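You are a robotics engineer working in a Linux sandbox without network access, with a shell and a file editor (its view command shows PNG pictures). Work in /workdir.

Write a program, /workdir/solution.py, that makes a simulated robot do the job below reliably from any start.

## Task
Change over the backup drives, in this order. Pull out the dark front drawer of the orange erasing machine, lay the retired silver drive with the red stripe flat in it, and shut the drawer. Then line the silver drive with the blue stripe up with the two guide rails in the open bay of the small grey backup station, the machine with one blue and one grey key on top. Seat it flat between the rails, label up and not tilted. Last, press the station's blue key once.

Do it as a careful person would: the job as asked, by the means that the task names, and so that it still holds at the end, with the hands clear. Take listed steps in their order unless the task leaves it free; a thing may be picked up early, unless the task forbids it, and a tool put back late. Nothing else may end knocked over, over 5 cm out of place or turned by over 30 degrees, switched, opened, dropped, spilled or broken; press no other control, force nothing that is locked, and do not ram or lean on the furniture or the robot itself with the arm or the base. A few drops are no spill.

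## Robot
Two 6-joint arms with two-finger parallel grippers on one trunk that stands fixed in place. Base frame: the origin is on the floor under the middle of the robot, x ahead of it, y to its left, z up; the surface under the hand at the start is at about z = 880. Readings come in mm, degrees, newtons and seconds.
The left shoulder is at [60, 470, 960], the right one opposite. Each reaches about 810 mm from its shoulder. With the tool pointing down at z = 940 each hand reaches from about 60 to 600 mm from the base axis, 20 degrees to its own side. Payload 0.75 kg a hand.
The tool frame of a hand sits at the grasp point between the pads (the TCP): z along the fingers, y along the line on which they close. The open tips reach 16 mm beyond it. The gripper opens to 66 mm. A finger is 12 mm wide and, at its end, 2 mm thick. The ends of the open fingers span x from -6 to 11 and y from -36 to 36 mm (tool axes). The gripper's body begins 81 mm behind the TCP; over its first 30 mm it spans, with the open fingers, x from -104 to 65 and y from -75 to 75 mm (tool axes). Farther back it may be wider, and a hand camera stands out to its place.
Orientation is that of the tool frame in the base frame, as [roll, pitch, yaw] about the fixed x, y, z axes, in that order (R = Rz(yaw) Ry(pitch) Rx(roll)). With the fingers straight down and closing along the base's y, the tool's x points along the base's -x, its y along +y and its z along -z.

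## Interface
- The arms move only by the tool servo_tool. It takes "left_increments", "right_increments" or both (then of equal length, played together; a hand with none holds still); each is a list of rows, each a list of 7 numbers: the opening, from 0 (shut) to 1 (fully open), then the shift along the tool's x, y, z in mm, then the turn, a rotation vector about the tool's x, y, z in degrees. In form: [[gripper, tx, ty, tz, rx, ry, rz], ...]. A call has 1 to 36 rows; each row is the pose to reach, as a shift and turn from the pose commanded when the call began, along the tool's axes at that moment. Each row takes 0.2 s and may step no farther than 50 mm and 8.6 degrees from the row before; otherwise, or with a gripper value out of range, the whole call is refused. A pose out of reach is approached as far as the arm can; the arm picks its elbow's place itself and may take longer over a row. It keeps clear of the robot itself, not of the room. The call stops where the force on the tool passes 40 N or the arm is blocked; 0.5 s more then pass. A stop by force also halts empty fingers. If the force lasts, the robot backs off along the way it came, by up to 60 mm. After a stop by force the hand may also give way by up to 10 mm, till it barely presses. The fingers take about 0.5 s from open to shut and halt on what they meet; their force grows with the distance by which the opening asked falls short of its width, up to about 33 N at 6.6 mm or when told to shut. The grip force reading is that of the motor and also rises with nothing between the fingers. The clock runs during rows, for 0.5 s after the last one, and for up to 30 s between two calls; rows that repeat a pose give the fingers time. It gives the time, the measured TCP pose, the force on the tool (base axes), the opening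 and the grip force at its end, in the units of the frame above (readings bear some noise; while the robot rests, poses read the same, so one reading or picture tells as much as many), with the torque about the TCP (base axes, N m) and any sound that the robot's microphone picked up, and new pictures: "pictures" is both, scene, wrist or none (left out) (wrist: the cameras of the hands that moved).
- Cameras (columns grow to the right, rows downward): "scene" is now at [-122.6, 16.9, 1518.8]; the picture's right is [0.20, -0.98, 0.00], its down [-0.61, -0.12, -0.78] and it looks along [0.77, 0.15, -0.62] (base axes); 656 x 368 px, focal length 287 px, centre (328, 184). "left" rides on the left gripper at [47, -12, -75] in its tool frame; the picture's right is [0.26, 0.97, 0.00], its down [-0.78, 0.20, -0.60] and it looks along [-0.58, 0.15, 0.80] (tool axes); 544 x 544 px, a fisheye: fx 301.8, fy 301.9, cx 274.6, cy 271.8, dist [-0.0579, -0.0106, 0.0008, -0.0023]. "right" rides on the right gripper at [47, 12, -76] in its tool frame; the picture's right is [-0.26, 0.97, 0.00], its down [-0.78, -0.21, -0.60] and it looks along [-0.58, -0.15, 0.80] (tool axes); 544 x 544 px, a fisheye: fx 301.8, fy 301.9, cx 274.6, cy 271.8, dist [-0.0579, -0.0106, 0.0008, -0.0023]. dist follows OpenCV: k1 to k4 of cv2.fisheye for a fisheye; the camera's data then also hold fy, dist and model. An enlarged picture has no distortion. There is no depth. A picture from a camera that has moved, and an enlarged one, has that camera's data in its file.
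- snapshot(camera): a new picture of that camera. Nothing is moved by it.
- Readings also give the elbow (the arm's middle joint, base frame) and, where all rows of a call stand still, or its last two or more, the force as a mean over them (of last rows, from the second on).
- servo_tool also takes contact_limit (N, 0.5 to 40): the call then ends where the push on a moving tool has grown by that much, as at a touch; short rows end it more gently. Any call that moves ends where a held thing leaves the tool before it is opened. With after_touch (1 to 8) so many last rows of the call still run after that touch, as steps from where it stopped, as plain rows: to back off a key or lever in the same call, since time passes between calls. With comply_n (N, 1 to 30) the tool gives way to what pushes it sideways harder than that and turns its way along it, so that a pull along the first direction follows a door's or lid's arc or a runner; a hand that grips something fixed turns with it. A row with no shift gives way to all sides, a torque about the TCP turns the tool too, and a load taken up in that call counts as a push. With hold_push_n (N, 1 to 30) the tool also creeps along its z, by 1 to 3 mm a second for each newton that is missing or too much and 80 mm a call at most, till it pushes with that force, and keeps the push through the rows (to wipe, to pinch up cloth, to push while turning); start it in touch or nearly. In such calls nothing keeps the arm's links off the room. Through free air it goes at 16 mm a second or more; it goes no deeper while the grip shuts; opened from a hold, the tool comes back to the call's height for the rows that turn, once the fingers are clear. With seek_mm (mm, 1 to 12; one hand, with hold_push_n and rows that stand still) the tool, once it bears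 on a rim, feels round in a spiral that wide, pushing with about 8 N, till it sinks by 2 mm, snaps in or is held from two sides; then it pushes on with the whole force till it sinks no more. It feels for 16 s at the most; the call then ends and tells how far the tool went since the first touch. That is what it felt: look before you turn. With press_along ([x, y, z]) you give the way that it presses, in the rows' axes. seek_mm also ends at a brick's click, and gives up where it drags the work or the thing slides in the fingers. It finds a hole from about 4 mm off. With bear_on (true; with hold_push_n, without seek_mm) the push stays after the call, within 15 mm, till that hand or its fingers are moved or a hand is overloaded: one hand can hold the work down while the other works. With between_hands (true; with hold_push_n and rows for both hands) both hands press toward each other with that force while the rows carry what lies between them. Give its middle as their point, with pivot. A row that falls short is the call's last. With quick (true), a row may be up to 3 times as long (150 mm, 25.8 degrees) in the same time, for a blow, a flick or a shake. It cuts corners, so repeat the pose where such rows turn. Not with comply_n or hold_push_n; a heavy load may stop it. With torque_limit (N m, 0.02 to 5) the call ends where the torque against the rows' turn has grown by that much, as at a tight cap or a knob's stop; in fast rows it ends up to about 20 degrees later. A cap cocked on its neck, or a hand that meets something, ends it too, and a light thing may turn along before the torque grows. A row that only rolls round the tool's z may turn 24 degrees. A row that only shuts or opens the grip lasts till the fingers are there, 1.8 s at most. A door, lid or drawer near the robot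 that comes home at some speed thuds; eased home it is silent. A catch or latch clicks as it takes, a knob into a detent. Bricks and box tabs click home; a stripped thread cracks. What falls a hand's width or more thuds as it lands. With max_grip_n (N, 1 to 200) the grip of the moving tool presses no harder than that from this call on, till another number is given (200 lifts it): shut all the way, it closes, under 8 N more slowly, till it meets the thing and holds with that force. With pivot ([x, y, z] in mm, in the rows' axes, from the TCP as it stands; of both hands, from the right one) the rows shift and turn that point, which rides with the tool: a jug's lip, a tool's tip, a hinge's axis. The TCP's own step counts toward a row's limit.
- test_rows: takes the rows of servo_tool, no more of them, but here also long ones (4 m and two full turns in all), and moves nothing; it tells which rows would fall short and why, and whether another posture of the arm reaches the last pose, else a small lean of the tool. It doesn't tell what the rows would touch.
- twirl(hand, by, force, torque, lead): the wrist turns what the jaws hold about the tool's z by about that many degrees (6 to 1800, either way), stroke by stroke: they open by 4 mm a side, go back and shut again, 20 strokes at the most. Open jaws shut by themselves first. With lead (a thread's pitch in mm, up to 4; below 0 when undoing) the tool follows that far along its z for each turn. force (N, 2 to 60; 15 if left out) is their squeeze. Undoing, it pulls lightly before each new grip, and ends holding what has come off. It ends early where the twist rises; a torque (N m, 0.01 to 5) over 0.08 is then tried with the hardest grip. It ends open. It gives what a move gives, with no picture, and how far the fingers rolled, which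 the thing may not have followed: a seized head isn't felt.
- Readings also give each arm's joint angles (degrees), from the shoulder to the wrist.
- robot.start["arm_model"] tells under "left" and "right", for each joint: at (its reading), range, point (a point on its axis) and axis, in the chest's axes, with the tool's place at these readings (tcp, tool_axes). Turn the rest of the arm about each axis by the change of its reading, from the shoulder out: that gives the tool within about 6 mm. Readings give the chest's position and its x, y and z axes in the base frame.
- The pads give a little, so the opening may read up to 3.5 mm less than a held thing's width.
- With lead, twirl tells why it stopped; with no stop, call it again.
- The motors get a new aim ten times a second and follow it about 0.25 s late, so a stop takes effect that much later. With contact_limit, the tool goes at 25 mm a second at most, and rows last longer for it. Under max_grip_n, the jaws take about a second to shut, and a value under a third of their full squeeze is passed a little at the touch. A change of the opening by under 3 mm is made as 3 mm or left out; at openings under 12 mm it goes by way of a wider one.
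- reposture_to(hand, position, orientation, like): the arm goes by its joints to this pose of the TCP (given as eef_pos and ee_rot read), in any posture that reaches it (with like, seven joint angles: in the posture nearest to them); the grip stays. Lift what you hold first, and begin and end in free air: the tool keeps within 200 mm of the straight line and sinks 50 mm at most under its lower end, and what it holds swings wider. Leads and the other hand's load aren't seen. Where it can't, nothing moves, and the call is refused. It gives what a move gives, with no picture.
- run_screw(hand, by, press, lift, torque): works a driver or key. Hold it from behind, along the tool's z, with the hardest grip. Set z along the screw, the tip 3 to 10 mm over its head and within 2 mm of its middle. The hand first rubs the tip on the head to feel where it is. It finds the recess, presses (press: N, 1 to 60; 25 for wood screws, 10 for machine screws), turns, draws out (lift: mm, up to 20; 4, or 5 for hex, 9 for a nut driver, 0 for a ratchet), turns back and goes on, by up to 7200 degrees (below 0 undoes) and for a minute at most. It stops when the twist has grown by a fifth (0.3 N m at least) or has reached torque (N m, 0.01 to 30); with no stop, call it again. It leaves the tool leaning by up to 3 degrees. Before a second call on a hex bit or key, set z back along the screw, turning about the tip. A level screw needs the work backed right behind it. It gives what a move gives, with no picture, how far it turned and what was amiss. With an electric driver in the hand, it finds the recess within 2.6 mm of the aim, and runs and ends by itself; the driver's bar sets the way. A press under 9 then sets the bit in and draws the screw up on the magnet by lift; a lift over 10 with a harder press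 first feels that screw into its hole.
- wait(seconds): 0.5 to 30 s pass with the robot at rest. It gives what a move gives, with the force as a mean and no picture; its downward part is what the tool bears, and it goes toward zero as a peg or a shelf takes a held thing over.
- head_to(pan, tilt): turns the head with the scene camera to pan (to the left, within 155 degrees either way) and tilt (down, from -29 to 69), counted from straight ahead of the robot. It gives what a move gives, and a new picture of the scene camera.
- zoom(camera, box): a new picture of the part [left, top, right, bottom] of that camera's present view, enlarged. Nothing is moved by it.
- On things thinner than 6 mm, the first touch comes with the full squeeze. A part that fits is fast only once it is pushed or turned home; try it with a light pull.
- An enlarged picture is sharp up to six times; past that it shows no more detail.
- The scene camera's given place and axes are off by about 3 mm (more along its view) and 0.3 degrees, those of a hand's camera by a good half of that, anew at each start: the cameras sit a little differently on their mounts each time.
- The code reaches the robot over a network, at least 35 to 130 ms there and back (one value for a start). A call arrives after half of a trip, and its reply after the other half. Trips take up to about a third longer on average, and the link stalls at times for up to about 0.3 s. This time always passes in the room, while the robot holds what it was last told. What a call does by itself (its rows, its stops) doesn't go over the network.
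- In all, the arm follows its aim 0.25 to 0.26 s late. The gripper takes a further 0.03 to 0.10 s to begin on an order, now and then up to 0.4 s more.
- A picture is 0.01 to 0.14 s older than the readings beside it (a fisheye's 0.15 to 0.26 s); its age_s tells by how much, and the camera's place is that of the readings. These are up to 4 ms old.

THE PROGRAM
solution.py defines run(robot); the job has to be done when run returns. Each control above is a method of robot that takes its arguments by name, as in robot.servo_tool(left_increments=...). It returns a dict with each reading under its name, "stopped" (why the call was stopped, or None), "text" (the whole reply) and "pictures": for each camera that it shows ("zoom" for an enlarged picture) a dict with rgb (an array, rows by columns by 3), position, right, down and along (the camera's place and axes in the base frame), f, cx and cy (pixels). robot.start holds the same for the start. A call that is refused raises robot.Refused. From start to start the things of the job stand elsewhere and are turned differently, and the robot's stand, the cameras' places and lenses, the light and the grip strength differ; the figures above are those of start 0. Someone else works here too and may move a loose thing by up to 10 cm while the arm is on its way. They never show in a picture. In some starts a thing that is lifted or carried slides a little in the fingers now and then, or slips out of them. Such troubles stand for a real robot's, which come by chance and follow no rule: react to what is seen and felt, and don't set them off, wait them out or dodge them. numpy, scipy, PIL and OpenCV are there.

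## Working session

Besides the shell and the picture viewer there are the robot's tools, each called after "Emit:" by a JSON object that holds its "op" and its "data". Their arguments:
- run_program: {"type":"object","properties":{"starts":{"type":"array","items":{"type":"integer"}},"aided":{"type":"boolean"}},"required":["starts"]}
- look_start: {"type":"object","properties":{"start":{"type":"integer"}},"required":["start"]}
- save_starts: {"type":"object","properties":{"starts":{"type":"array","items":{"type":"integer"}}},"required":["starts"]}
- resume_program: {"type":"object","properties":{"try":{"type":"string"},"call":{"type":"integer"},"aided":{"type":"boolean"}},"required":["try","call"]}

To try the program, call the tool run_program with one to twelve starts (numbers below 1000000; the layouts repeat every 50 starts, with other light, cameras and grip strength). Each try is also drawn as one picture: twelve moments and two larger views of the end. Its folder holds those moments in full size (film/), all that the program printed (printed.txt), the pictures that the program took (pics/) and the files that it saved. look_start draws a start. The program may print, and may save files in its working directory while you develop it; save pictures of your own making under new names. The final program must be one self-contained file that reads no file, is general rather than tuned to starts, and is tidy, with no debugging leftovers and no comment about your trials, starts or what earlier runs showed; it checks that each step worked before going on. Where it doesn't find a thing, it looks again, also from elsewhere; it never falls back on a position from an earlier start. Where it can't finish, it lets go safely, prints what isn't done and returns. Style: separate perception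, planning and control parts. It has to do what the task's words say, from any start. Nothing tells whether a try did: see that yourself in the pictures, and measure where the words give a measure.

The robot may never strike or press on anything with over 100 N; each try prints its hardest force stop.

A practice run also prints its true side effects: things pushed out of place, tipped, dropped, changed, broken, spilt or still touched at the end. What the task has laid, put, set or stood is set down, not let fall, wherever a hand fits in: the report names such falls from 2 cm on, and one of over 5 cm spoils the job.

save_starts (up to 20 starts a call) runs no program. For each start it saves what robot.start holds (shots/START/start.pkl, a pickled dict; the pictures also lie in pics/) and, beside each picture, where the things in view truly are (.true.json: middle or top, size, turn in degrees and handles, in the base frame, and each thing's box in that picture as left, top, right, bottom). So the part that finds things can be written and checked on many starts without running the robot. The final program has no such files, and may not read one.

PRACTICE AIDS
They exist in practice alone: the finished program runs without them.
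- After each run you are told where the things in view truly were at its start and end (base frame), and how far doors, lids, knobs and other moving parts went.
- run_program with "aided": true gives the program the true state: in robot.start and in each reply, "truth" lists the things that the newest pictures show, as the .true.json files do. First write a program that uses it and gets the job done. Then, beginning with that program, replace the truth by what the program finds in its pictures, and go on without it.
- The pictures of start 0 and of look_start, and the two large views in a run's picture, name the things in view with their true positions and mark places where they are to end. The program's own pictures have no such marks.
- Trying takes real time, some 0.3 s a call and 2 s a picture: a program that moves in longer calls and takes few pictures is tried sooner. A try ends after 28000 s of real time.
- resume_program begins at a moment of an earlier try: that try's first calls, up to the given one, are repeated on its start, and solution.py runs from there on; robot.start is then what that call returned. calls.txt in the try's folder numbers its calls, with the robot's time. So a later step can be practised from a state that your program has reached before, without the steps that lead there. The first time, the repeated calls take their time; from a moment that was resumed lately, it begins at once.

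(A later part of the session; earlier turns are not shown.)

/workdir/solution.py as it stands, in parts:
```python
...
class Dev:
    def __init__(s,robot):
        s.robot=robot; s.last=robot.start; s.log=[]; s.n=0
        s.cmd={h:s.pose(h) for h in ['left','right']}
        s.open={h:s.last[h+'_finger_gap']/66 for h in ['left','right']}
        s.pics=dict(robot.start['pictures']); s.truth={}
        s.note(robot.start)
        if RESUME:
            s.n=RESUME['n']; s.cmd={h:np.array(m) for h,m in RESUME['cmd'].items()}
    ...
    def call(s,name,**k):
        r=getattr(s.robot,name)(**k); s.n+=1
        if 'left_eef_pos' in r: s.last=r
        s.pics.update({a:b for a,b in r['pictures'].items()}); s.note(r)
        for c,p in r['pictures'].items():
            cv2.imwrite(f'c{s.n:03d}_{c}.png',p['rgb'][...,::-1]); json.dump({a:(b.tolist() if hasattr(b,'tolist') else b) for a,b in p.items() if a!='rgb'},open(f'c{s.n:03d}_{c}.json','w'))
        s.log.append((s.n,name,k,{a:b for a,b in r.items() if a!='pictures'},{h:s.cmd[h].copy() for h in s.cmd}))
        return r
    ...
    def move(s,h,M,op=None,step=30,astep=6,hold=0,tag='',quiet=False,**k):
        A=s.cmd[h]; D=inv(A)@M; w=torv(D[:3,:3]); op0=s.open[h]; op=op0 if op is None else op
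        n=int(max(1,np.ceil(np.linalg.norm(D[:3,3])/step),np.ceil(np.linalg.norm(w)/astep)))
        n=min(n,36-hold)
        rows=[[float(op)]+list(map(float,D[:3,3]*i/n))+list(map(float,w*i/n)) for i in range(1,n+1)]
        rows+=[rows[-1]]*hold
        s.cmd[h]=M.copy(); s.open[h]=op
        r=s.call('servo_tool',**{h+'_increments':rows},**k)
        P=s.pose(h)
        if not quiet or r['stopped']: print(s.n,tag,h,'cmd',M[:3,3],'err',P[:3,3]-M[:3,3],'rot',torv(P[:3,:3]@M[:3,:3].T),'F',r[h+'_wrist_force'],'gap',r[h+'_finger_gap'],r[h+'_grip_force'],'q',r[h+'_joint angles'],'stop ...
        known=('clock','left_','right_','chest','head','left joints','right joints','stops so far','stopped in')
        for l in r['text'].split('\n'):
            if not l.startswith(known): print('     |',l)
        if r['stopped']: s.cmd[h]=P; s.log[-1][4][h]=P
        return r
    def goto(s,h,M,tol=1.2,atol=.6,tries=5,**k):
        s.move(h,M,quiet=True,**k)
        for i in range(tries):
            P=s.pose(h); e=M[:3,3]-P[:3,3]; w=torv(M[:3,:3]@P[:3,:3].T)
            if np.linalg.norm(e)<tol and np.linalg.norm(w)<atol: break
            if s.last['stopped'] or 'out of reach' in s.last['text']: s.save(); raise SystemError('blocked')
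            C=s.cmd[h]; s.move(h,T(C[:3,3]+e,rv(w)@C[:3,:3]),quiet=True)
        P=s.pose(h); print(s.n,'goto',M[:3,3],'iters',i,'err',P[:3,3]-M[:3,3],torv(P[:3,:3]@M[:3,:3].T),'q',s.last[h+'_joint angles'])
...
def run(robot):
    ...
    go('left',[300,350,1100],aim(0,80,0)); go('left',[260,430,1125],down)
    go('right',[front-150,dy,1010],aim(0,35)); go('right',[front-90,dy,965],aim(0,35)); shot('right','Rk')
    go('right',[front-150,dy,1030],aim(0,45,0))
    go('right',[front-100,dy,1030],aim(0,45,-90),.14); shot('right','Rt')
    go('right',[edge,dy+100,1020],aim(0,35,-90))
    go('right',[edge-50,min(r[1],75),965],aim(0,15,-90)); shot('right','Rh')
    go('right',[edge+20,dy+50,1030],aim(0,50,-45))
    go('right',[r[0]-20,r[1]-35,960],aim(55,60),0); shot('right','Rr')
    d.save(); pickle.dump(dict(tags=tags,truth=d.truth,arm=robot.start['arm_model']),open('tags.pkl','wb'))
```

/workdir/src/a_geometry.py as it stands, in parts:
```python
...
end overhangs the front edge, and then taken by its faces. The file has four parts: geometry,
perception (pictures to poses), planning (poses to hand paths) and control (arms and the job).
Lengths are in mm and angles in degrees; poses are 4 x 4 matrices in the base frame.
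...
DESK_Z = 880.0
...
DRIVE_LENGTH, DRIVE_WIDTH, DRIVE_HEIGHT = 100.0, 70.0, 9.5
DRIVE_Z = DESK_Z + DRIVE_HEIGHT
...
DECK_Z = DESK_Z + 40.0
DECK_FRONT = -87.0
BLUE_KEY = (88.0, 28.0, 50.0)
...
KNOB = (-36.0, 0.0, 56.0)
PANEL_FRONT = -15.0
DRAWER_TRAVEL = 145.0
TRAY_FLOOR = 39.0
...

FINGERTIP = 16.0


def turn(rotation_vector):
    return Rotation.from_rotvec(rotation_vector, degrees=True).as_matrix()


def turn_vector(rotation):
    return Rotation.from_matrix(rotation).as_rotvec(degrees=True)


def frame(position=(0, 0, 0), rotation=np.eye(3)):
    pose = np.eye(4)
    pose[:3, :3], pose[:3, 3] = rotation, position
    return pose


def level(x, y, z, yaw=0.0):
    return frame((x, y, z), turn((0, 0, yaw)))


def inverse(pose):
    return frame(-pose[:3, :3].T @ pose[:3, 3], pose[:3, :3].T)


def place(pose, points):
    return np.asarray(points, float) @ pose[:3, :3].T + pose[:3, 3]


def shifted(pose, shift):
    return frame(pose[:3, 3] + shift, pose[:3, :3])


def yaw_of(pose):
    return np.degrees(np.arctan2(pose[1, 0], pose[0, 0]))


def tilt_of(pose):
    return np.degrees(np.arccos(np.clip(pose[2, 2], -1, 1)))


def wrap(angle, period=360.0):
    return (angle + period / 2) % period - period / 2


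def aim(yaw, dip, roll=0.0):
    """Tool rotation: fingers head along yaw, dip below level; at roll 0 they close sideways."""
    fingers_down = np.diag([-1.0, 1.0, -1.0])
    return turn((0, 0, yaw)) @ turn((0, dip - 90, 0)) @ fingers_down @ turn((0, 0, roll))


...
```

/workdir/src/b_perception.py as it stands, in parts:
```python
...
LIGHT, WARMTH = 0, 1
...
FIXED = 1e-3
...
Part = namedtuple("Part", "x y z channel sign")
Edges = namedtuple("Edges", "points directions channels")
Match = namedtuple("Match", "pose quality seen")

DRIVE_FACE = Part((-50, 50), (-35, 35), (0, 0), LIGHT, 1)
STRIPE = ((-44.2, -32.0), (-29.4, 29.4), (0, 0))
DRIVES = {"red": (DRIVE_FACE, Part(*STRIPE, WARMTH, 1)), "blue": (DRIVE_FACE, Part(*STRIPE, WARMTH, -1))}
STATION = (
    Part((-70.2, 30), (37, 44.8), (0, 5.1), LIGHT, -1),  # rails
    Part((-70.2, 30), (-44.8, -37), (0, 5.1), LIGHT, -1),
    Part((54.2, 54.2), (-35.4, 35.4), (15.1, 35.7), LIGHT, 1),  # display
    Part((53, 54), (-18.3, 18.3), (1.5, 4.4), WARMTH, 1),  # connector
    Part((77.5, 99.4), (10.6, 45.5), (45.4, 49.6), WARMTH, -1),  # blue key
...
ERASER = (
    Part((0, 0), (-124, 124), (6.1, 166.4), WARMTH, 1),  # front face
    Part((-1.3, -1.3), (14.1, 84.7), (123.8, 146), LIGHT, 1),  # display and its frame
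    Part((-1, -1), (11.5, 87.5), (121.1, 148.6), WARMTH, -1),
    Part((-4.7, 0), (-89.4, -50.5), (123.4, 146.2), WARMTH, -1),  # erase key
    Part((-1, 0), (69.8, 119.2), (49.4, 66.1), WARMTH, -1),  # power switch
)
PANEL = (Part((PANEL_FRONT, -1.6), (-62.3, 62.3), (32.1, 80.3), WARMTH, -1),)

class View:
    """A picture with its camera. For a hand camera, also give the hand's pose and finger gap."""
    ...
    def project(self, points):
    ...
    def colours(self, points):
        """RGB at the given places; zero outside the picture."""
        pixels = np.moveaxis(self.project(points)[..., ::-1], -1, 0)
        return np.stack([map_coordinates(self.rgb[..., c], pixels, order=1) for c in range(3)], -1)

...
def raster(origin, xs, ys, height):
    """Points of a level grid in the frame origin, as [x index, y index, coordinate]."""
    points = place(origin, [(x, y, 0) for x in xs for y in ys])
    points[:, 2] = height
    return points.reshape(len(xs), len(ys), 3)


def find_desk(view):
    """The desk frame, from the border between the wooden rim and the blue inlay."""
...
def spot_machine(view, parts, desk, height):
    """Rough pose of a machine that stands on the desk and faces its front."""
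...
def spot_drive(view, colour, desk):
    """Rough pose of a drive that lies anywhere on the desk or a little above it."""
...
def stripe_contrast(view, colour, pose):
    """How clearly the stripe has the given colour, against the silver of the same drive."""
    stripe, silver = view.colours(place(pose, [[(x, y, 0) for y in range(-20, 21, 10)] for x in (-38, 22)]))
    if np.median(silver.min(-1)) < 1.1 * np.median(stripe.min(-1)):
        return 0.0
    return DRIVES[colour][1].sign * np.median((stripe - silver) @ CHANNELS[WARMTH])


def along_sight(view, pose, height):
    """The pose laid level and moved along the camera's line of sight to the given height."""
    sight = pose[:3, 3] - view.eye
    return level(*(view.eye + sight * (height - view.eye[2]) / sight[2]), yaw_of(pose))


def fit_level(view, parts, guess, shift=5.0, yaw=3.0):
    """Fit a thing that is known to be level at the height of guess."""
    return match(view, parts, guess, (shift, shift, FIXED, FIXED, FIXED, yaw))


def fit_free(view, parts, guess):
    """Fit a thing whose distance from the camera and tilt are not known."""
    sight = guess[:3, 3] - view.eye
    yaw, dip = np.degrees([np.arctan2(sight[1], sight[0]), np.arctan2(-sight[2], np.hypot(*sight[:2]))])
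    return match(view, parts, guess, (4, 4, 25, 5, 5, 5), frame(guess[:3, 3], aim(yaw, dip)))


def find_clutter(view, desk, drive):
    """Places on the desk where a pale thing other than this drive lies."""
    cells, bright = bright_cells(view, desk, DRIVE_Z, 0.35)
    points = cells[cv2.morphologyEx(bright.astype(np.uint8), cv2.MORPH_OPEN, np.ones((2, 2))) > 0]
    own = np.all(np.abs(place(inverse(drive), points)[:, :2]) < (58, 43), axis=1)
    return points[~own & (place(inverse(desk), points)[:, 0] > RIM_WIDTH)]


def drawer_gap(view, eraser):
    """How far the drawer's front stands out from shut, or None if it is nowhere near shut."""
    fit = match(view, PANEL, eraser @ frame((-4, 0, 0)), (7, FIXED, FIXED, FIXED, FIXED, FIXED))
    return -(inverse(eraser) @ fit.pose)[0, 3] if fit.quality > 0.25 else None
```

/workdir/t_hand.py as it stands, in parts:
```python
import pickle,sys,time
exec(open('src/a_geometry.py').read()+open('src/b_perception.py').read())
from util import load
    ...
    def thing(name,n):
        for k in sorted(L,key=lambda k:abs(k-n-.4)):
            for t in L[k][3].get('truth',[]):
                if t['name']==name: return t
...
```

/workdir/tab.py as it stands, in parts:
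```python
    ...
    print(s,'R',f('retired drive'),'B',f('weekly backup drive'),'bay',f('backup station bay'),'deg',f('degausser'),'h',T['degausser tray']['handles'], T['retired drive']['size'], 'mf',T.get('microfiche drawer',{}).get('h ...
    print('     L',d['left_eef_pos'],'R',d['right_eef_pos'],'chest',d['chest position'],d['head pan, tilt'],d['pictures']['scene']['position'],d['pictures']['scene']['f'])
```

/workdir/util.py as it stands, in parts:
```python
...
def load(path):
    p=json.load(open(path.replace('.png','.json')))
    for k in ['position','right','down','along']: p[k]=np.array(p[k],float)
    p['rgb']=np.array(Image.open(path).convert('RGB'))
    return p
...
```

```bash
cd /workdir; python - <<'EOF'
s=open('src/b_perception.py').read()
s=s.replace("PANEL = (Part((PANEL_FRONT, -1.6), (-62.3, 62.3), (32.1, 80.3), WARMTH, -1),)","PANEL = (Part((PANEL_FRONT, PANEL_FRONT), (-62.3, 62.3), (32.1, 80.3), WARMTH, -1),)")
s=s.replace('Match = namedtuple("Match", "pose quality seen")\n','Match = namedtuple("Match", "pose quality seen")\nSite = namedtuple("Site", "desk eraser station")\n')
s=s.replace("(7, FIXED, FIXED, FIXED, FIXED, FIXED))\n    return -(inverse(eraser) @ fit.pose)[0, 3] if fit.quality > 0.25 else None\n","(5, FIXED, FIXED, FIXED, FIXED, FIXED))\n    gap = -(inverse(eraser) @ fit.pose)[0, 3]\n    return gap if fit.quality > 0.2 and gap > -4 else None\n")
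s+='''def knob_travel(view, eraser):
    """How far out the drawer is, from where its shiny knob stands out from its surroundings."""
    travels = np.arange(0.0, DRAWER_TRAVEL + 15)
    circle = np.array([(0, np.cos(a), np.sin(a)) for a in np.arange(0, 2 * np.pi, 0.3)])
    knobs = np.array(KNOB) - travels[:, None, None] * (1, 0, 0)
    disc, ring = (view.colours(place(eraser, knobs + points)).min(-1)
                  for points in (np.vstack([r * circle for r in (3, 6, 9)]), 18 * circle))
    return travels[np.argmax(disc.mean(1) / np.percentile(ring, 80, axis=1))]


class Eyes:
    """Looks through the scene camera and tells where the things of the job are."""

    HEAD_POSES = ((5, 50), (20, 46), (-12, 54))

    def __init__(self, link):
        self.link = link
        self.wide = None
        self.site = None
        self.setback = 0.0  # error of the camera's given place along its view
        self.looks = 0

    def turn_head(self):
        """Look from the next head pose."""
        pan, tilt = self.HEAD_POSES[self.looks % len(self.HEAD_POSES)]
        self.looks += 1
        self.wide = View(self.link.call("head_to", pan=pan, tilt=tilt)["pictures"]["scene"])

    def close_up(self, origin, xs, ys, zs=(0,)):
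        """An enlarged picture of a box given in the frame origin."""
        pixels = self.wide.project(place(origin, list(product(xs, ys, zs))))
        half = self.wide.size / 2 * np.clip(np.max(np.ptp(pixels, axis=0) / self.wide.size), 1 / 6, 1)
        middle = np.clip((pixels.min(0) + pixels.max(0)) / 2, half, self.wide.size - half)
        box = np.round([middle - half, middle + half], 1).ravel().tolist()
        view = View(self.link.call("zoom", camera="scene", box=box)["pictures"]["zoom"])
        view.eye = view.eye + self.setback * self.wide.axes[2]
        return view

    def overview(self, desk):
        return self.close_up(desk, (0, 470), (-300, 420), (0, 60))

    def view_of_station(self, station):
        return self.close_up(station, (-125, 100), (-70, 70), (0, 50))

    def view_of_eraser(self, eraser):
        return self.close_up(eraser, (-190, 0), (-130, 130), (0, 150))

    def survey(self):
        """Find the desk's edge and both machines; returns whether all were found."""
        self.turn_head()
        self.setback = 0.0
        desk = find_desk(self.wide)
        if desk is None:
            return False
        overview = self.overview(desk)
        station = spot_machine(overview, STATION, desk, DECK_Z)
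        eraser = spot_machine(overview, ERASER, desk, DESK_Z)
        views = self.view_of_station(station), self.view_of_eraser(eraser)
        things = list(zip(views, (STATION, ERASER), (station, eraser)))
        fits = [fit_free(*thing) for thing in things]
        if min(fit.quality for fit in fits) < 0.55:
            return False
        rise = np.mean([pose[2, 3] - fit.pose[2, 3] for fit, pose in zip(fits, (station, eraser))])
        self.setback = rise / self.wide.axes[2, 2]
        for view in (overview, *views):
            view.eye = view.eye + self.setback * self.wide.axes[2]
        station, eraser = (fit_level(*thing).pose for thing in things)
        self.site = Site(find_desk(overview), eraser, station)
        return self.site.desk is not None

    def drive(self, colour):
        """The pose of a drive wherever it lies, and the clutter around it; None if not found."""
        overview = self.overview(self.site.desk)
        guess = spot_drive(overview, colour, self.site.desk)
        if guess is None:
            return None
        view = self.close_up(guess, (-70, 70), (-70, 70))
        fit = fit_free(view, DRIVES[colour], guess)
        if fit.quality < 0.45 or stripe_contrast(view, colour, fit.pose) < 20:
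            return None
        pose = fit.pose
        if abs(pose[2, 3] - DRIVE_Z) < 8 and tilt_of(pose) < 3:
            pose = fit_level(view, DRIVES[colour], along_sight(view, pose, DRIVE_Z), 2, 1).pose
        return pose, find_clutter(overview, self.site.desk, pose)

    def held_drive(self, colour, guess, hand):
        """The pose of a drive between the fingers, or None if it can't be made out."""
        view = self.close_up(guess, (-60, 60), (-60, 60))
        fit = match(view, DRIVES[colour], guess, (6, 3, 6, 1.5, 6, 1.5), hand)
        return fit.pose if fit.quality > 0.35 else None


'''
open('src/b_perception.py','w').write(s)
s=open('src/a_geometry.py').read()
s=s.replace('''def yaw_of(pose):''','''def difference(pose, other):
    """The shift and turn, in base axes, that lead from other to pose."""
    return np.r_[pose[:3, 3] - other[:3, 3], turn_vector(pose[:3, :3] @ other[:3, :3].T)]


def displaced(pose, change):
    return frame(pose[:3, 3] + change[:3], turn(change[3:]) @ pose[:3, :3])


def yaw_of(pose):''')
s=s.replace("FINGERTIP = 16.0\n","FINGERTIP = 16.0\nFULL_GAP = 66.0\nSHOULDERS = {\"left\": np.array([60.0, 470.0, 960.0]), \"right\": np.array([60.0, -470.0, 960.0])}\n")
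open('src/a_geometry.py','w').write(s)
EOF
cat > src/c_planning.py <<'EOF'
# ======================================================================================
# Planning
# ======================================================================================

# A touch presses a fingertip on a drive and moves it through path; opening is 0 or 1.
Touch = namedtuple("Touch", "side opening path")

EDGE_INSET = 19.0  # of a drive's middle when it is ready to be taken
GRASP_DIP = 15.0
GRIP_DEPTH = 24.0
ROLLS = {"left": 90.0, "right": -90.0}  # fingers close vertically, camera on the outer side
HAND_HULL = np.array(list(product(np.linspace(-104, 65, 7), np.linspace(-75, 75, 6), (-81, -130))))


def park_pose(side):
    return frame((260, 0.9 * SHOULDERS[side][1], 1125), aim(0, 90))


def tip_at(point, rotation, tip=(4.0, 0.0, FINGERTIP)):
    """The hand pose that has the given rotation and puts its point tip at point."""
    return frame(point - rotation @ tip, rotation)


def bearing(side, point):
    x, y, _ = point - SHOULDERS[side]
    return np.degrees(np.arctan2(y, x))


def is_feasible(site, side, hand):
    """Whether the arm reaches the pose and the gripper's body keeps off the eraser."""
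    wrist = place(hand, (0, 0, -200)) - SHOULDERS[side]
    hull = place(inverse(site.eraser) @ hand, HAND_HULL)
    hits = np.all((hull > (-18, -137, 0)) & (hull < (270, 137, 182)), axis=1)
    return 190 < np.linalg.norm(wrist) < 585 and not hits.any()


def sides_by_distance(point):
    return sorted(SHOULDERS, key=lambda side: np.linalg.norm(SHOULDERS[side] - point))


def look_pose(rotation, thing, ahead=85.0):
    """A pose from which the hand camera sees a drive past the fingers."""
    return tip_at(thing[:3, 3], rotation, (22.0, 0.0, ahead))


def plan_drag(site, points):
    """Draw a drive through points with the shut fingers pressed on it."""
    middle = np.mean(points, axis=0)
    for dip, side, share in product((75, 60, 48), sides_by_distance(middle), (1.0, 0.4)):
        path = [tip_at(point, aim(share * bearing(side, middle), dip)) for point in points]
        if all(is_feasible(site, side, hand) for hand in path):
            return Touch(side, 0.0, path)
    return None


def plan_swing(site, drive, angle):
    """Turn a drive on the spot: one open finger pins a corner, the other pushes the long side."""
    sense, slack = np.sign(angle), 8.0
    for side in sides_by_distance(drive[:3, 3]):
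        options = []
        for end, flip in product((-1, 1), repeat=2):
            pin = np.array([39.0 * end, 24.0 * end * sense, 0.0])
            pusher = np.array([-23.0 * end, 50.0 * end * sense, -5.5])
            across = flip * (pusher - pin) / np.linalg.norm(pusher - pin)
            down = across * across[2] - (0, 0, 1)
            down /= np.linalg.norm(down)
            start = tip_at((pin + pusher) / 2, np.c_[np.cross(across, down), across, down], (1.5, 0, FINGERTIP))
            closed_up = level(*pin, sense * slack) @ frame(-pin) @ start
            path = [drive @ start] + [drive @ level(0, 0, 0, a) @ closed_up for a in np.linspace(0, angle, 9)]
            twist = abs(wrap(yaw_of(path[5]) - 180 - bearing(side, drive[:3, 3])))
            if twist <= 90 and all(is_feasible(site, side, hand) for hand in path):
                options.append((twist, path))
        if options:
            return Touch(side, 1.0, min(options, key=lambda option: option[0])[1])
    return None


def obstacles(site, clutter):
    """Clutter and the machines' fronts, as points on the desk."""
    fronts = [place(site.eraser, [(-8, y, 0) for y in range(-125, 126, 3)]),
              place(site.station, [(DECK_FRONT, y, 0) for y in range(-65, 66, 3)])]
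    return np.vstack([clutter, *fronts])


def sweep_cost(drive, goal, points):
    """Length of a straight slide, plus a penalty for whatever the drive would run into."""
    way = place(inverse(drive), goal)[:2]
    local = place(inverse(drive), points)[:, None, :2] - np.linspace(0, 1, 12)[:, None] * way
    return np.linalg.norm(way) + 5 * np.all(np.abs(local) < (54, 39), axis=-1).any(1).sum()


def crowding(spot, points, radius):
    return np.sum(np.linalg.norm((points - spot)[:, :2], axis=1) < radius)


def drag_drive(site, drive, goal):
    """Press a little behind the drive's middle, so that it can't tip over the desk's edge."""
    offset = 15 * site.desk[:3, 0]
    return plan_drag(site, [drive[:3, 3] + offset, goal + offset])


def plan_turning(site, drive, skew, points):
    """Swing the drive where it lies if there is room, or else drag it to where there is."""
    angle = -skew / np.ceil(abs(skew) / 100)
    inset, across, _ = place(inverse(site.desk), drive[:3, 3])
    swing = plan_swing(site, drive, angle) if inset > 56 else None
    cost_here = np.inf if swing is None else 20 * crowding(drive[:3, 3], points, 65)
    spots = raster(site.desk, np.arange(68, 160, 10), across + np.arange(-160, 161, 10), DRIVE_Z).reshape(-1, 3)
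    costs = [30 + sweep_cost(drive, spot, points) + 20 * crowding(spot, points, 73) for spot in spots]
    for k in np.argsort(costs):
        if costs[k] >= cost_here:
            break
        moved = frame(spots[k], drive[:3, :3])
        margins = [shifted(moved, (x, y, 0)) for x, y in ((0, 0), (8, 8), (8, -8))]
        if all(plan_swing(site, pose, angle) for pose in margins):
            return drag_drive(site, drive, spots[k])
    return swing


def edge_lanes(site, colour):
    """Ranges along the desk's edge from which a drive can be taken and carried to its place."""
    if colour == "blue":
        middle = place(inverse(site.desk), site.station[:3, 3])[1]
        return [(middle - 70, min(middle + 70, 290))]
    middle = place(inverse(site.desk), site.eraser[:3, 3])[1]
    return [(middle + 108, min(middle + 175, 100)), (max(middle - 175, -290), middle - 108)]


def skew_of(site, drive, colour):
    """The turn away from square; the blue drive has to point its connector at the station."""
    return wrap(yaw_of(drive) - yaw_of(site.desk), 360 if colour == "blue" else 180)


def is_ready(site, drive, colour):
    inset, across, _ = place(inverse(site.desk), drive[:3, 3])
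    in_lane = any(low < across < high for low, high in edge_lanes(site, colour))
    return in_lane and abs(inset - EDGE_INSET) < 6 and abs(skew_of(site, drive, colour)) < 13


def plan_staging(site, drive, colour, clutter):
    """The next touch that brings a drive nearer to lying square and overhanging the edge."""
    points, skew = obstacles(site, clutter), skew_of(site, drive, colour)
    if abs(skew) > 11:
        return plan_turning(site, drive, skew, points)
    lanes = np.concatenate([np.arange(low + 10, high - 9, 5) for low, high in edge_lanes(site, colour)])
    spots = raster(site.desk, [EDGE_INSET], lanes, DRIVE_Z)[0]
    return drag_drive(site, drive, min(spots, key=lambda spot: sweep_cost(drive, spot, points)))


def plan_grasp(site, side, drive):
    """The look pose, the way in under the overhanging end, and the expected pose in the hand."""
    heading = yaw_of(site.desk) + wrap(yaw_of(drive) - yaw_of(site.desk), 180)
    square = level(*drive[:3, 3], heading)
    inset = place(inverse(site.desk), drive[:3, 3])[0]
    rotation = aim(0, GRASP_DIP, ROLLS[side])
    look = square @ frame((-inset - 55, -28 * np.sign(ROLLS[side]), 80), rotation)
    way_in = [square @ frame((-inset - back, 0, height - DRIVE_HEIGHT), rotation)
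              for back, height in ((58, 45), (55, 26), (32, 24), (14, 24))]
    held = frame(rotation=turn((0, GRASP_DIP, 0))) @ frame((FINGERTIP - GRIP_DEPTH + 50, 0, DRIVE_HEIGHT / 2))
    return look, way_in, inverse(frame(rotation=rotation)) @ held


def nose_at(origin, x, y, z, pitch):
    """Pose of a carried drive, pitched nose down, with its nose's lower edge at x, y, z."""
    return origin @ frame((x, y, z), turn((0, pitch, 0))) @ frame((-DRIVE_LENGTH / 2, 0, DRIVE_HEIGHT))


def plan_tray_release(site, side, hand, nose):
    """Hand poses and openings that let the drive's rear end slide down the lower finger."""
    lower = -np.sign(ROLLS[side])
    start = place(inverse(site.eraser) @ hand, (1.5, lower * DRIVE_HEIGHT / 2, FINGERTIP))
    dip = np.degrees(np.arcsin(-hand[2, 2]))
    end = np.array([nose - 87, start[1], TRAY_FLOOR + 9])
    poses, openings = [], np.linspace(0.22, 1, 12)
    for share, opening in zip(np.linspace(0.05, 1, 12), openings):
        rotation = aim(0, dip + share * (62 - dip), ROLLS[side])
        tip = (1.5, lower * opening * FULL_GAP / 2, FINGERTIP)
        poses.append(site.eraser @ tip_at(start + share * (end - start), rotation, tip))
    return poses, openings


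def drawer_hand(site, x, z=0.0):
    """The right hand at the knob's height, x from where the shut drawer's knob is."""
    return site.eraser @ frame(np.add(KNOB, (x, 0, z)), aim(0, 35))


def lies_in_tray(site, drive):
    """Whether the drive lies flat on the floor of the drawer, which is pulled out."""
    corners = place(inverse(site.eraser) @ drive, list(product((-50, 50), (-35, 35), (-DRIVE_HEIGHT,))))
    inside = np.all((corners > (-152, -58, TRAY_FLOOR - 9)) & (corners < (30, 58, TRAY_FLOOR + 9)))
    return inside and tilt_of(drive) < 4


def bay_offsets(site, drive):
    """Rows for the drive's two ends, the one nearer the robot first: x and y in the bay."""
    ends = place(inverse(site.station) @ drive, [(-50, 0, 0), (50, 0, 0)])[:, :2]
    return ends[np.argsort(ends[:, 0])]


def is_on_deck(site, drive):
    x, y, z = place(inverse(site.station), drive[:3, 3])
    return DECK_FRONT < x < 30 and abs(y) < 55 and 0 < z < 28


def is_seated(site, drive):
    ends = bay_offsets(site, drive)
    return tilt_of(drive) < 2 and np.all(np.abs(ends[:, 1]) < 3.5) and ends[1, 0] > 46.5


def plan_seating(site, drive):
    """The next touch for a drive on the deck: an end off its rail first, then all the way in."""
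    local = inverse(site.station) @ drive
    ends = bay_offsets(site, drive)
    if tilt_of(drive) < 2 and np.all(np.abs(ends[:, 1]) < 5):
        start = place(local, (0, 0, 0)) + (np.clip(-40 - local[0, 3], 0, 25), 0, 0)
        goal = (start[0] + 58 - ends[1, 0], 0, start[2])
    else:
        reach = 30 if np.argmax(np.abs(ends[:, 1])) else -30
        x = np.clip(local[0, 3] + reach, DECK_FRONT + 15, 20)
        start = place(local, ((x - local[0, 3]) / local[0, 0], 0, 0))
        goal = (start[0], -3 * np.sign(start[1]), start[2])
    return plan_drag(site, place(site.station, [start, goal]))


def plan_key(site):
    """The look pose and the pose with the left fingertips on the blue key."""
    key = place(site.station, BLUE_KEY)
    rotation = aim(bearing("left", key), 46)
    return tip_at(key + (-45, 0, 40), rotation), tip_at(key, rotation, (6.0, 0.0, FINGERTIP))


EOF
cat > src/d_control.py <<'EOF'
# ======================================================================================
# Control
# ======================================================================================


class Setback(Exception):
    """A step went wrong; the hands are to be cleared before anything is tried again."""


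class Link:
    """Calls the robot and keeps its latest readings."""

    def __init__(self, robot):
        self.robot = robot
        self.readings = robot.start

    def call(self, name, **arguments):
        try:
            reply = getattr(self.robot, name)(**arguments)
        except self.robot.Refused as refusal:
            raise Setback(f"{name} was refused: {refusal}") from refusal
        if "left_eef_pos" in reply:
            self.readings = reply
        return reply


def between(start, end, pace):
    """Rows after start up to end: straight, the fingers swinging the short way while they roll."""
    axis = np.cross(start[:3, 2], end[:3, 2])
    sine = np.linalg.norm(axis)
    swing = axis / max(sine, 1e-9) * np.degrees(np.arctan2(sine, start[:3, 2] @ end[:3, 2]))
    roll = turn_vector((turn(swing) @ start[:3, :3]).T @ end[:3, :3])
    shift = end[:3, 3] - start[:3, 3]
    angle = np.hypot(np.linalg.norm(swing), np.linalg.norm(roll))
    count = int(np.ceil(max(np.linalg.norm(shift) / pace, angle / min(7.0, pace / 2.5), 1)))
    return [frame(start[:3, 3] + share * shift, turn(share * swing) @ start[:3, :3] @ turn(share * roll))
            for share in np.arange(1, count + 1) / count]


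class Arm:
    """One arm, moved in true poses.

    The motors' readings miss the true pose by offsets in the joints, which are estimated from
    what the hand camera sees, and the soft joints trail the command, which settle makes up for.
    """

    OFFSET_DOUBT = np.array([1.2, 0.8, 1.1, 3.0, 2.5, 3.0])
    POSTURE_DOUBT = np.array([3.0, 3.0, 3.0, 0.8, 0.8, 0.8])

    def __init__(self, link, side):
        self.link, self.side = link, side
        self.model = link.robot.start["arm_model"][side]
        self.command = self.read_pose()
        self.opening = min(self.gap() / FULL_GAP, 1.0)
        self.forget_offsets()

    def forget_offsets(self):
        self.offsets, self.leftover = np.zeros(6), np.zeros(6)
        self.doubt = np.diag(self.OFFSET_DOUBT ** 2)

    def reading(self, name):
        return self.link.readings[f"{self.side}_{name}"]

    def gap(self):
        return self.reading("finger_gap")

    def read_pose(self):
        rotation = Rotation.from_euler("xyz", self.reading("ee_rot"), degrees=True).as_matrix()
        return frame(self.reading("eef_pos"), rotation)

    def jacobian(self):
        """The hand's shift and turn for a degree in each joint that moves."""
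        link = frame(self.link.readings["chest position"], np.transpose(self.link.readings["chest axes"]))
        joints = (self.model[key] for key in ("at", "range", "point", "axis"))
        columns = []
        for angle, at, (low, high), point, axis in zip(self.reading("joint angles"), *joints):
            if low < high:
                lever = self.reading("eef_pos") - place(link, point)
                columns.append(np.r_[np.radians(np.cross(link[:3, :3] @ axis, lever)), link[:3, :3] @ axis])
            link = link @ frame(point, turn(np.multiply(axis, angle - at))) @ frame(np.negative(point))
        return np.transpose(columns)

    def error(self):
        return self.jacobian() @ self.offsets + self.leftover

    def pose(self):
        return displaced(self.read_pose(), self.error())

    def play(self, commands, opening=None, pace=30.0, rest=0, **options):
        """Send commands as rows. opening is one value for all of them, or one for each."""
        openings = np.broadcast_to(self.opening if opening is None else opening, len(commands))
        rows = []
        for start, end, value in zip([self.command, *commands], commands, openings):
            rows += [(pose, float(value)) for pose in between(start, end, pace)]
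        rows += rows[-1:] * rest
        for first in range(0, len(rows), 36):
            batch = rows[first:first + 36]
            steps = [(inverse(self.command) @ pose, value) for pose, value in batch]
            increments = [[value, *step[:3, 3].tolist(), *turn_vector(step[:3, :3]).tolist()] for step, value in steps]
            reply = self.link.call("servo_tool", **{f"{self.side}_increments": increments}, **options)
            self.command, self.opening = batch[-1]
            if reply["stopped"] or "out of reach" in reply["text"]:
                self.command = self.read_pose()
                raise Setback(f"the {self.side} arm was stopped: {reply['stopped'] or 'out of reach'}")
        return reply

    def go(self, *poses, **options):
        """Move through free air."""
        error = self.error()
        return self.play([displaced(pose, -error) for pose in poses], **options)

    def follow(self, *poses, start=None, pace=12.0, **options):
        """Move on while keeping the command's lead over start, by default the present pose."""
        lead = difference(self.command, self.pose() if start is None else start)
        return self.play([displaced(pose, lead) for pose in poses], pace=pace, **options)

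    def settle(self, pose, tolerance=1.5, tries=7):
        """Go to a pose and correct the command until the hand is there."""
        for _ in range(tries):
            miss = difference(pose, self.pose())
            if np.linalg.norm(miss * (1, 1, 1, 1.5, 1.5, 1.5)) < tolerance:
                return
            if np.linalg.norm(difference(self.command, self.read_pose())[:3]) > 45:
                raise Setback(f"the {self.side} hand is held up")
            self.follow(pose)

    def sight(self, parts, thing):
        """Correct the offsets by a thing whose pose is known; returns whether it was seen."""
        picture = self.play([self.command], rest=1, pictures="wrist")["pictures"][self.side]
        hand, jacobian = self.read_pose(), self.jacobian()
        expected = jacobian @ self.offsets
        covariance = jacobian @ self.doubt @ jacobian.T + np.diag(self.POSTURE_DOUBT ** 2)
        guess = hand @ inverse(displaced(hand, expected)) @ thing
        fit = match(View(picture, hand, self.gap()), parts, guess, covariance, frame(hand[:3, 3]))
        error = difference(thing @ inverse(fit.pose) @ hand, hand)
        surprise = np.linalg.solve(covariance, error - expected)
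        if fit.quality < 0.55 or fit.seen < 0.25 or surprise @ (error - expected) > 30:
            return False
        self.offsets = self.offsets + self.doubt @ jacobian.T @ surprise
        self.doubt = self.doubt - self.doubt @ jacobian.T @ np.linalg.solve(covariance, jacobian @ self.doubt)
        self.doubt = self.doubt + 0.2 ** 2 * np.eye(6)
        self.leftover = error - jacobian @ self.offsets
        return True

    def approach(self, look, parts, thing, name):
        """Go to a look pose and get the hand's true pose from the thing there."""
        self.go(look, opening=1.0)
        if not self.sight(parts, thing):
            self.forget_offsets()
            raise Setback(f"the {self.side} camera doesn't see the {name} where it was")

    def press_on(self, contact, opening, depth):
        """Come down on a surface until the command leads the halted fingertip by about depth."""
        for height in (28, 14, 6):
            self.follow(shifted(contact, (0, 0, height)), opening=opening, pace=20.0)
        for _ in range(3):
            miss = difference(contact, self.pose())
            if np.linalg.norm(miss[:2]) < 2:
                break
            self.follow(shifted(contact, (0, 0, min(6, -miss[2]))))
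        self.follow(shifted(contact, (0, 0, -depth)), pace=5.0)

    def holds_drive(self):
        return self.opening == 0 and 4 < self.gap() < 14

    def park(self):
        """Go to the park pose, and make it the command again after whatever stop there was."""
        pose = park_pose(self.side)
        self.play([pose], opening=1.0, pace=40.0)
        rotation = Rotation.from_matrix(pose[:3, :3]).as_euler("xyz", degrees=True)
        self.link.call("reposture_to", hand=self.side, position=pose[:3, 3].tolist(),
                       orientation=rotation.tolist(), like=list(self.reading("joint angles")))

    def withdraw(self, back=45.0, up=50.0):
        """Back out along the fingers, rise, and park."""
        out = self.pose() @ frame((0, 0, -back))
        self.follow(out, shifted(out, (0, 0, up)), pace=20.0)
        self.park()


class Job:
    """The steps of the changeover; each is checked with the scene camera and tried again."""

    def __init__(self, robot):
        self.link = Link(robot)
        self.eyes = Eyes(self.link)
        self.arms = {side: Arm(self.link, side) for side in SHOULDERS}
        self.drawer_open = False

    @property
    def site(self):
        return self.eyes.site

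    def clear_hands(self):
        for arm in self.arms.values():
            if np.linalg.norm(difference(arm.command, park_pose(arm.side))) > 1:
                arm.withdraw()

    def attempt(self, step, tries):
        """Repeat a step until it says that its part is done."""
        for _ in range(tries):
            try:
                if step():
                    return True
            except Setback as setback:
                print(f"Setback: {setback}")
            self.clear_hands()
        return False

    def survey(self):
        for arm in self.arms.values():
            position = arm.command[:3, 3]
            arm.play([frame((min(position[0], 260), position[1], 1125), aim(0, 90))], pace=40.0)
            arm.park()
        return any(self.eyes.survey() for _ in Eyes.HEAD_POSES)

    def find(self, colour):
        found = self.eyes.drive(colour)
        if found is None:
            self.eyes.survey()
            raise Setback(f"the {colour} drive is not in sight")
        return found

    def touch(self, touch, colour, drive):
        if touch is None:
            raise Setback(f"no hand can get at the {colour} drive")
        arm = self.arms[touch.side]
        arm.approach(look_pose(touch.path[0][:3, :3], drive), DRIVES[colour], drive, f"{colour} drive")
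        arm.press_on(touch.path[0], touch.opening, 7.0)
        arm.follow(*touch.path[1:], start=touch.path[0], pace=8.0)
        arm.follow(shifted(touch.path[-1], (0, 0, 70)), start=touch.path[-1], pace=25.0)
        arm.park()

    def pick_up(self, arm, colour, drive):
        """Take a drive by its overhanging end; returns its pose in the hand, nose away from it."""
        look, way_in, in_hand = plan_grasp(self.site, arm.side, drive)
        arm.approach(look, DRIVES[colour], drive, f"{colour} drive")
        for pose in way_in:
            arm.settle(pose, 3.0, 3)
        arm.settle(way_in[-1], 2.0, 3)
        arm.play([arm.command] * 10, opening=np.linspace(0.9, 0, 10), rest=3)
        if not arm.holds_drive():
            raise Setback(f"the fingers missed the {colour} drive")
        return in_hand

    def measure_grip(self, arm, colour, in_hand, reverse=False):
        if not arm.holds_drive():
            raise Setback(f"the {colour} drive slipped out")
        hand, flip = arm.pose(), level(0, 0, 0, 180 * reverse)
        drive = self.eyes.held_drive(colour, hand @ in_hand @ flip, hand)
        return in_hand if drive is None else inverse(hand) @ drive @ flip

    def pull_drawer(self):
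        arm = self.arms["right"]
        travel = knob_travel(self.eyes.view_of_eraser(self.site.eraser), self.site.eraser)
        if travel > DRAWER_TRAVEL - 8:
            self.drawer_open = True
            return
        arm.approach(drawer_hand(self.site, -65 - travel, 35), ERASER, self.site.eraser, "eraser")
        arm.settle(drawer_hand(self.site, -30 - travel, 4), 3.0, 3)
        grip = drawer_hand(self.site, -2 - travel)
        arm.settle(grip, 2.0)
        arm.play([arm.command], opening=0.0, rest=3)
        if arm.gap() < 6:
            raise Setback("the fingers missed the knob")
        out = drawer_hand(self.site, -2 - DRAWER_TRAVEL)
        arm.follow(out, start=grip, pace=10.0)
        for _ in range(4):
            before = arm.pose()
            arm.follow(shifted(before, -4 * self.site.eraser[:3, 0]))
            if place(inverse(self.site.eraser), before[:3, 3])[0] < KNOB[0] - DRAWER_TRAVEL:
                break
        arm.play([arm.command], opening=1.0, rest=2)

    def lay_in_tray(self, drive):
        arm, eraser = self.arms["right"], self.site.eraser
        reverse = abs(wrap(yaw_of(drive) - yaw_of(eraser))) > 90
        lane = place(inverse(eraser), drive[:3, 3])[1]
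        in_hand = self.pick_up(arm, "red", drive)

        def hand(x, y, z, pitch):
            return nose_at(eraser, x, y, z, pitch) @ inverse(in_hand)

        arm.follow(shifted(arm.pose(), (0, 0, 28)))
        arm.follow(hand(-120, lane, 20, GRASP_DIP))
        in_hand = self.measure_grip(arm, "red", in_hand, reverse)
        arm.settle(hand(-40, lane, 85, 32), 8.0, 3)
        arm.settle(hand(-28, 0, 82, 40), 8.0, 2)
        arm.sight(ERASER, eraser)
        arm.settle(hand(-26, 0, TRAY_FLOOR + 14, 40), 3.0, 3)
        arm.settle(hand(-6, 0, TRAY_FLOOR + 4, 40), 2.5, 3)
        arm.follow(hand(-5, 0, TRAY_FLOOR, 40))
        if not arm.holds_drive():
            raise Setback("the red drive slipped out")
        poses, openings = plan_tray_release(self.site, arm.side, arm.pose(), -5)
        arm.follow(*poses, opening=openings)
        arm.follow(poses[-1])
        arm.follow(shifted(poses[-1], -6 * eraser[:3, 0] + (0, 0, 2)), pace=3.0)
        arm.follow(arm.pose() @ frame((0, 0, -40)), pace=5.0)

    def stow_red(self):
        """One move toward the red drive lying in the open drawer; returns whether it does."""
        drive, clutter = self.find("red")
        if self.drawer_open and lies_in_tray(self.site, drive):
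            return True
        if abs(drive[2, 3] - DRIVE_Z) > 1:
            raise Setback("the red drive lies neither on the desk nor flat in the drawer")
        if not is_ready(self.site, drive, "red"):
            self.touch(plan_staging(self.site, drive, "red", clutter), "red", drive)
        elif not self.drawer_open:
            self.pull_drawer()
        else:
            self.lay_in_tray(drive)
        return False

    def shut_drawer(self):
        arm, eraser = self.arms["right"], self.site.eraser
        gap = drawer_gap(self.eyes.view_of_eraser(eraser), eraser)
        if gap is not None and gap < 2:
            return True
        travel = DRAWER_TRAVEL if gap is None else gap
        contact = PANEL_FRONT - KNOB[0] - FINGERTIP
        arm.go(drawer_hand(self.site, contact - travel - 50, 45), opening=1.0)
        arm.settle(drawer_hand(self.site, contact - travel - 12, 6), 3.0, 4)
        for x in np.linspace(-travel, 0, int(travel / 40) + 2)[1:]:
            arm.follow(drawer_hand(self.site, contact + x - 4, 6), pace=8.0)
        arm.follow(drawer_hand(self.site, contact + 5, 6), pace=3.0)
        return False

    def lay_in_bay(self, drive):
        arm, station = self.arms["left"], self.site.station
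        in_hand = self.pick_up(arm, "blue", drive)

        def hand(x, z):
            return nose_at(station, x, 0, z, GRASP_DIP) @ inverse(in_hand)

        arm.follow(shifted(arm.pose(), (0, 0, 28)))
        arm.follow(shifted(arm.pose(), 60 * station[:3, 0]))
        in_hand = self.measure_grip(arm, "blue", in_hand)
        arm.settle(hand(-125, 26), 6.0, 3)
        for height, tolerance in ((22, 4.0), (12, 1.5), (8, 1.0)):
            tip = place(inverse(station) @ hand(0, 0), (0, 0, FINGERTIP))[0]
            nose = max(DECK_FRONT + 2 - tip, -16)
            arm.settle(hand(nose, height), tolerance, 6)
            in_hand = self.measure_grip(arm, "blue", in_hand)
        arm.settle(hand(nose, 6), 1.0, 4)
        arm.settle(hand(nose, 2.5), 1.5, 3)
        arm.follow(hand(nose, -0.5), pace=3.0)
        self.measure_grip(arm, "blue", in_hand)
        arm.play([arm.command] * 12, opening=np.linspace(0.22, 1, 12), rest=1)
        arm.follow(shifted(arm.pose(), -45 * station[:3, 0]))

    def seat_blue(self):
        """One move toward the blue drive being seated in the bay; returns whether it is."""
        drive, clutter = self.find("blue")
        if is_on_deck(self.site, drive):
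            if is_seated(self.site, drive):
                return True
            self.touch(plan_seating(self.site, drive), "blue", drive)
        elif abs(drive[2, 3] - DRIVE_Z) > 1:
            raise Setback("the blue drive lies neither on the desk nor on the station's deck")
        elif not is_ready(self.site, drive, "blue"):
            self.touch(plan_staging(self.site, drive, "blue", clutter), "blue", drive)
        else:
            self.lay_in_bay(drive)
        return False

    def press_key(self):
        arm = self.arms["left"]
        look, contact = plan_key(self.site)
        arm.approach(look, STATION, self.site.station, "station")
        arm.press_on(contact, 0.0, 4.0)
        for depth in range(6):
            arm.play([shifted(arm.command, (0, 0, -3))], pictures="both")
        arm.withdraw()
        self.eyes.view_of_station(self.site.station)
        return True

    def run(self):
        if not self.survey():
            print("Not done: the desk and the two machines were not found.")
            return
        steps = [
            ("lay the red drive in the eraser's drawer", self.stow_red, 20),
            ("shut the drawer", self.shut_drawer, 5),
            ("seat the blue drive in the bay", self.seat_blue, 24),
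            ("press the blue key", self.press_key, 1),
        ]
        for k, (_, step, tries) in enumerate(steps):
            if not self.attempt(step, tries):
                print("Not done: " + "; ".join(name for name, _, _ in steps[k:]) + ".")
                return
        print("Done.")


def run(robot):
    Job(robot).run()
EOF
cat > src/z_dev.py <<'EOF'


# ---------------- development wrapper ----------------
import json as _json, pickle as _pickle, traceback as _tb, time as _time
np.set_printoptions(precision=1, suppress=True, linewidth=200)
_LOG = []; _N = [0]; _TR = {}; _OUT = open('dev.txt', 'w')
def _p(*a): print(f'[{_N[0]:3d}]', *a, file=_OUT, flush=True)
_KNOWN = ('clock', 'left_', 'right_', 'chest', 'head', 'left joints', 'right joints', 'stops so far', 'stopped in')
_call = Link.call
def _logged(self, name, **k):
    r = _call(self, name, **k); _N[0] += 1
    for t in r.get('truth', []): _TR[t['name']] = t
    for c, p in r['pictures'].items():
        cv2.imwrite(f'c{_N[0]:03d}_{c}.png', p['rgb'][..., ::-1])
        _json.dump({a: (b.tolist() if hasattr(b, 'tolist') else b) for a, b in p.items() if a != 'rgb'}, open(f'c{_N[0]:03d}_{c}.json', 'w'))
    _LOG.append((_N[0], name, k, {a: b for a, b in r.items() if a != 'pictures'}))
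    if name in ('servo_tool', 'wait'):
        for l in r['text'].split('\n'):
            if not l.startswith(_KNOWN): _p('   |', l[:200])
    return r
Link.call = _logged
def _fmt(M): return f'{M[:3, 3]} yaw {yaw_of(M):.1f} tilt {tilt_of(M):.1f}'
def _true(c):
    t = _TR.get('retired drive' if c == 'red' else 'weekly backup drive')
    return '' if not t else f"true {t['centre']} {wrap(t['yaw'] - 90):.0f} {t['tilt']}"
def _wrap(cls, name, after=None, before=None):
    f = getattr(cls, name)
    def g(self, *a, **k):
        if before: before(self, *a, **k)
        try: r = f(self, *a, **k)
        except Setback as e:
            if not getattr(e, 'told', 0): _p('SETBACK', e); e.told = 1
            raise
        if after: after(self, r, *a, **k)
        return r
    setattr(cls, name, g)
_FIT = [None]; _match = match
def match(*a, **k):
    _FIT[0] = _match(*a, **k); return _FIT[0]
_q = lambda: 'q %.2f %.2f' % _FIT[0][1:]
_wrap(Eyes, 'survey', lambda s, r: _p('survey', r, 'setback %.1f' % s.setback, *([_fmt(m) for m in s.site] if r else [])))
_wrap(Eyes, 'drive', lambda s, r, c: _p('drive', c, r and _fmt(r[0]), _q(), _true(c), r and ('inset %.1f' % place(inverse(s.site.desk), r[0][:3, 3])[0] if r[0][2, 3] < 900 else _fmt(inverse(s.site.station if c == 'blue' else s.site.eraser) @ r[0]))))
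_wrap(Eyes, 'held_drive', lambda s, r, c, g, h: _p('held', c, _q(), 'change', r is not None and difference(r, g), 'nose', r is not None and place(inverse(s.site.station if c == 'blue' else s.site.eraser) @ r, (50, 0, -9.5)), r is not None and Rotation.from_matrix(r[:3, :3]).as_euler('xyz', True), _true(c)))
_wrap(Arm, 'sight', lambda s, r, *a: _p('sight', s.side, r, _q(), 'err', s.error(), 'left', s.leftover))
_wrap(Arm, 'press_on', lambda s, r, c, *a: _p('press', 'miss', difference(s.pose(), c), 'lead', difference(s.command, s.read_pose())[:3], 'F', s.reading('wrist_force')))
def _played(s, r, *a, **k): _LOG.append((_N[0], 'state', s.side, dict(cmd=s.command.copy(), pose=s.pose(), read=s.read_pose())))
_wrap(Arm, 'play', _played)
_wrap(Arm, 'settle', lambda s, r, p, *a: VERBOSE and _p('   settle', p[:3, 3], 'miss', difference(s.pose(), p), 'lead', difference(s.command, s.read_pose())[:3], 'F', s.reading('wrist_force')))
_wrap(Job, 'touch', None, lambda s, t, c, d: _p('touch', t and (t.side, 'swing' if t.opening else 'drag', t.path[0][:3, 3], t.path[-1][:3, 3] - t.path[0][:3, 3], round(wrap(yaw_of(t.path[-1]) - yaw_of(t.path[0]))))))
_wrap(Job, 'pick_up', lambda s, r, arm, *a: _p('picked', arm.gap()))
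for _f in ('pull_drawer', 'lay_in_tray', 'shut_drawer', 'lay_in_bay', 'press_key'):
    _wrap(Job, _f, None, lambda s, *a, _f=_f: _p('==', _f))
for _f in ('knob_travel', 'drawer_gap'):
    def _g(*a, _f=_f, _o=globals()[_f]):
        r = _o(*a); _p(_f, r, _q(), _TR.get('degausser tray', {}).get('now')); return r
    globals()[_f] = _g
VERBOSE = 1
def run(robot):
    try: Job(robot).run()
    except Exception: _p(_tb.format_exc()); print('CRASH')
    finally: _pickle.dump(_LOG, open('log.pkl', 'wb'))
EOF
cat > mk.sh <<'EOF'
cd /workdir; cat src/a_*.py src/b_*.py src/c_*.py src/d_*.py > solution.py
[ "$1" = final ] || cat src/z_dev.py >> solution.py
[ -n "$2" ] && cat "$2" >> solution.py
python -m py_compile solution.py && wc -l solution.py
EOF
sh mk.sh; cat > t_plan.py <<'EOF'
import json,time,os
exec(''.join(open(f'src/{f}.py').read() for f in ('a_geometry','b_perception','c_planning')))
np.set_printoptions(precision=1,suppress=True,linewidth=170)
for s in range(20):
    T={}
    for c in ['scene','left','right']:
        for t in json.load(open(f'shots/{s}/pics/000_{c}.true.json'))['things']: T[t['name']]=t
    b=T['backup station bay']['top']; site=Site(level(b[0]-377,0,880),level(b[0]-112,b[1]-300,880),level(*b))
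    D={c:level(*T[n]['centre'][:2],DRIVE_Z,T[n]['yaw']-90) for c,n in(('red','retired drive'),('blue','weekly backup drive'))}
    rec=place(level(b[0]-272,b[1]+210,DRIVE_Z,14),[(x,y,0) for x in range(-57,58,4) for y in range(-23,24,4)])
    out=[];t0=time.time()
    for c in D:
        cl=np.vstack([rec]+([place(D['blue'],[(x,y,0) for x in range(-50,51,4) for y in range(-35,36,4)])] if c=='red' else []))
        d=D[c]
        for i in range(8):
            if is_ready(site,d,c): break
            t=plan_staging(site,d,c,cl)
            if t is None: out.append('NONE'); break
            if t.opening: d=t.path[-1]@inverse(t.path[1])@d; out.append(f'{t.side[0]}S{wrap(yaw_of(t.path[-1])-yaw_of(t.path[1])):.0f}')
            else: v=t.path[-1][:3,3]-t.path[0][:3,3]; d=shifted(d,v); out.append(f'{t.side[0]}D({v[0]:.0f},{v[1]:.0f})@{np.degrees(np.arcsin(-t.path[0][2,2])):.0f}')
        out.append('|')
    t=plan_seating(site,site.station@level(-62,0,9.5)); k=plan_key(site)
    print(s,*out,t and np.degrees(np.arcsin(-t.path[0][2,2])).round(),[bool(is_feasible(site,'left',p)) for p in k],'%.1fs'%(time.time()-t0))
EOF
python t_plan.py
```

```text
1179 solution.py
0 lS-70 lD(-97,-24)@75 | lS-70 lS-70 lD(-72,1)@75 | 75.0 [True, True] 0.3s
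1 lS-64 lD(-62,-6)@75 | lS-12 lD(-109,1)@75 | 60.0 [True, True] 0.2s
2 lS-14 lD(-108,-1)@75 | lS-34 lD(-74,-2)@75 | 48.0 [True, False] 0.2s
3 lS21 rD(-94,-2)@75 | lS87 lD(-102,-2)@75 | 60.0 [True, True] 0.2s
4 lD(-64,-6)@75 | lS79 lS79 lD(-111,0)@75 | 60.0 [True, True] 0.2s
5 lS-42 lD(-65,2)@75 | lS69 lS69 lD(-104,-2)@75 | 60.0 [True, True] 0.3s
6 lS-79 lD(-101,-1)@75 | lS54 lD(-59,1)@75 | 60.0 [True, True] 0.2s
7 lS-72 lD(-68,1)@75 | lS-87 lD(-69,-2)@75 | 60.0 [True, True] 0.2s
8 lS78 lD(-80,-0)@75 | lS81 lD(-88,-1)@75 | 48.0 [True, False] 0.2s
9 lS-89 lD(-90,-11)@75 | lS-78 lS-78 lD(-102,1)@75 | 60.0 [True, True] 0.3s
10 lS-57 lD(-86,1)@75 | lD(-100,-2)@75 | 60.0 [True, True] 0.2s
11 lD(-72,-23)@75 | lS-24 lD(-82,-2)@75 | 60.0 [True, True] 0.1s
12 lS-58 lD(-115,-20)@75 | lS-42 lD(-86,-1)@75 | 60.0 [True, True] 0.3s
13 lS-23 lD(-85,-28)@75 | lS-46 lD(-98,-1)@75 | 75.0 [True, True] 0.2s
14 lS68 lD(-114,-2)@75 | lS67 lD(-67,1)@75 | 60.0 [True, True] 0.3s
15 lS-41 lD(-104,-11)@75 | lS-38 lD(-109,0)@75 | 60.0 [True, True] 0.3s
16 lS34 lD(-93,-11)@75 | lS-88 lD(-90,1)@75 | 60.0 [True, True] 0.2s
17 lS29 lD(-75,-47)@75 | lS64 lS64 lD(-114,-0)@75 | 75.0 [True, True] 0.3s
18 lD(-104,-16)@75 | lS-78 lS-78 lD(-86,2)@75 | 60.0 [True, True] 0.2s
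19 lS-25 lD(-107,-18)@75 | lS62 lS62 lD(-87,1)@75 | 60.0 [True, True] 0.3s
```

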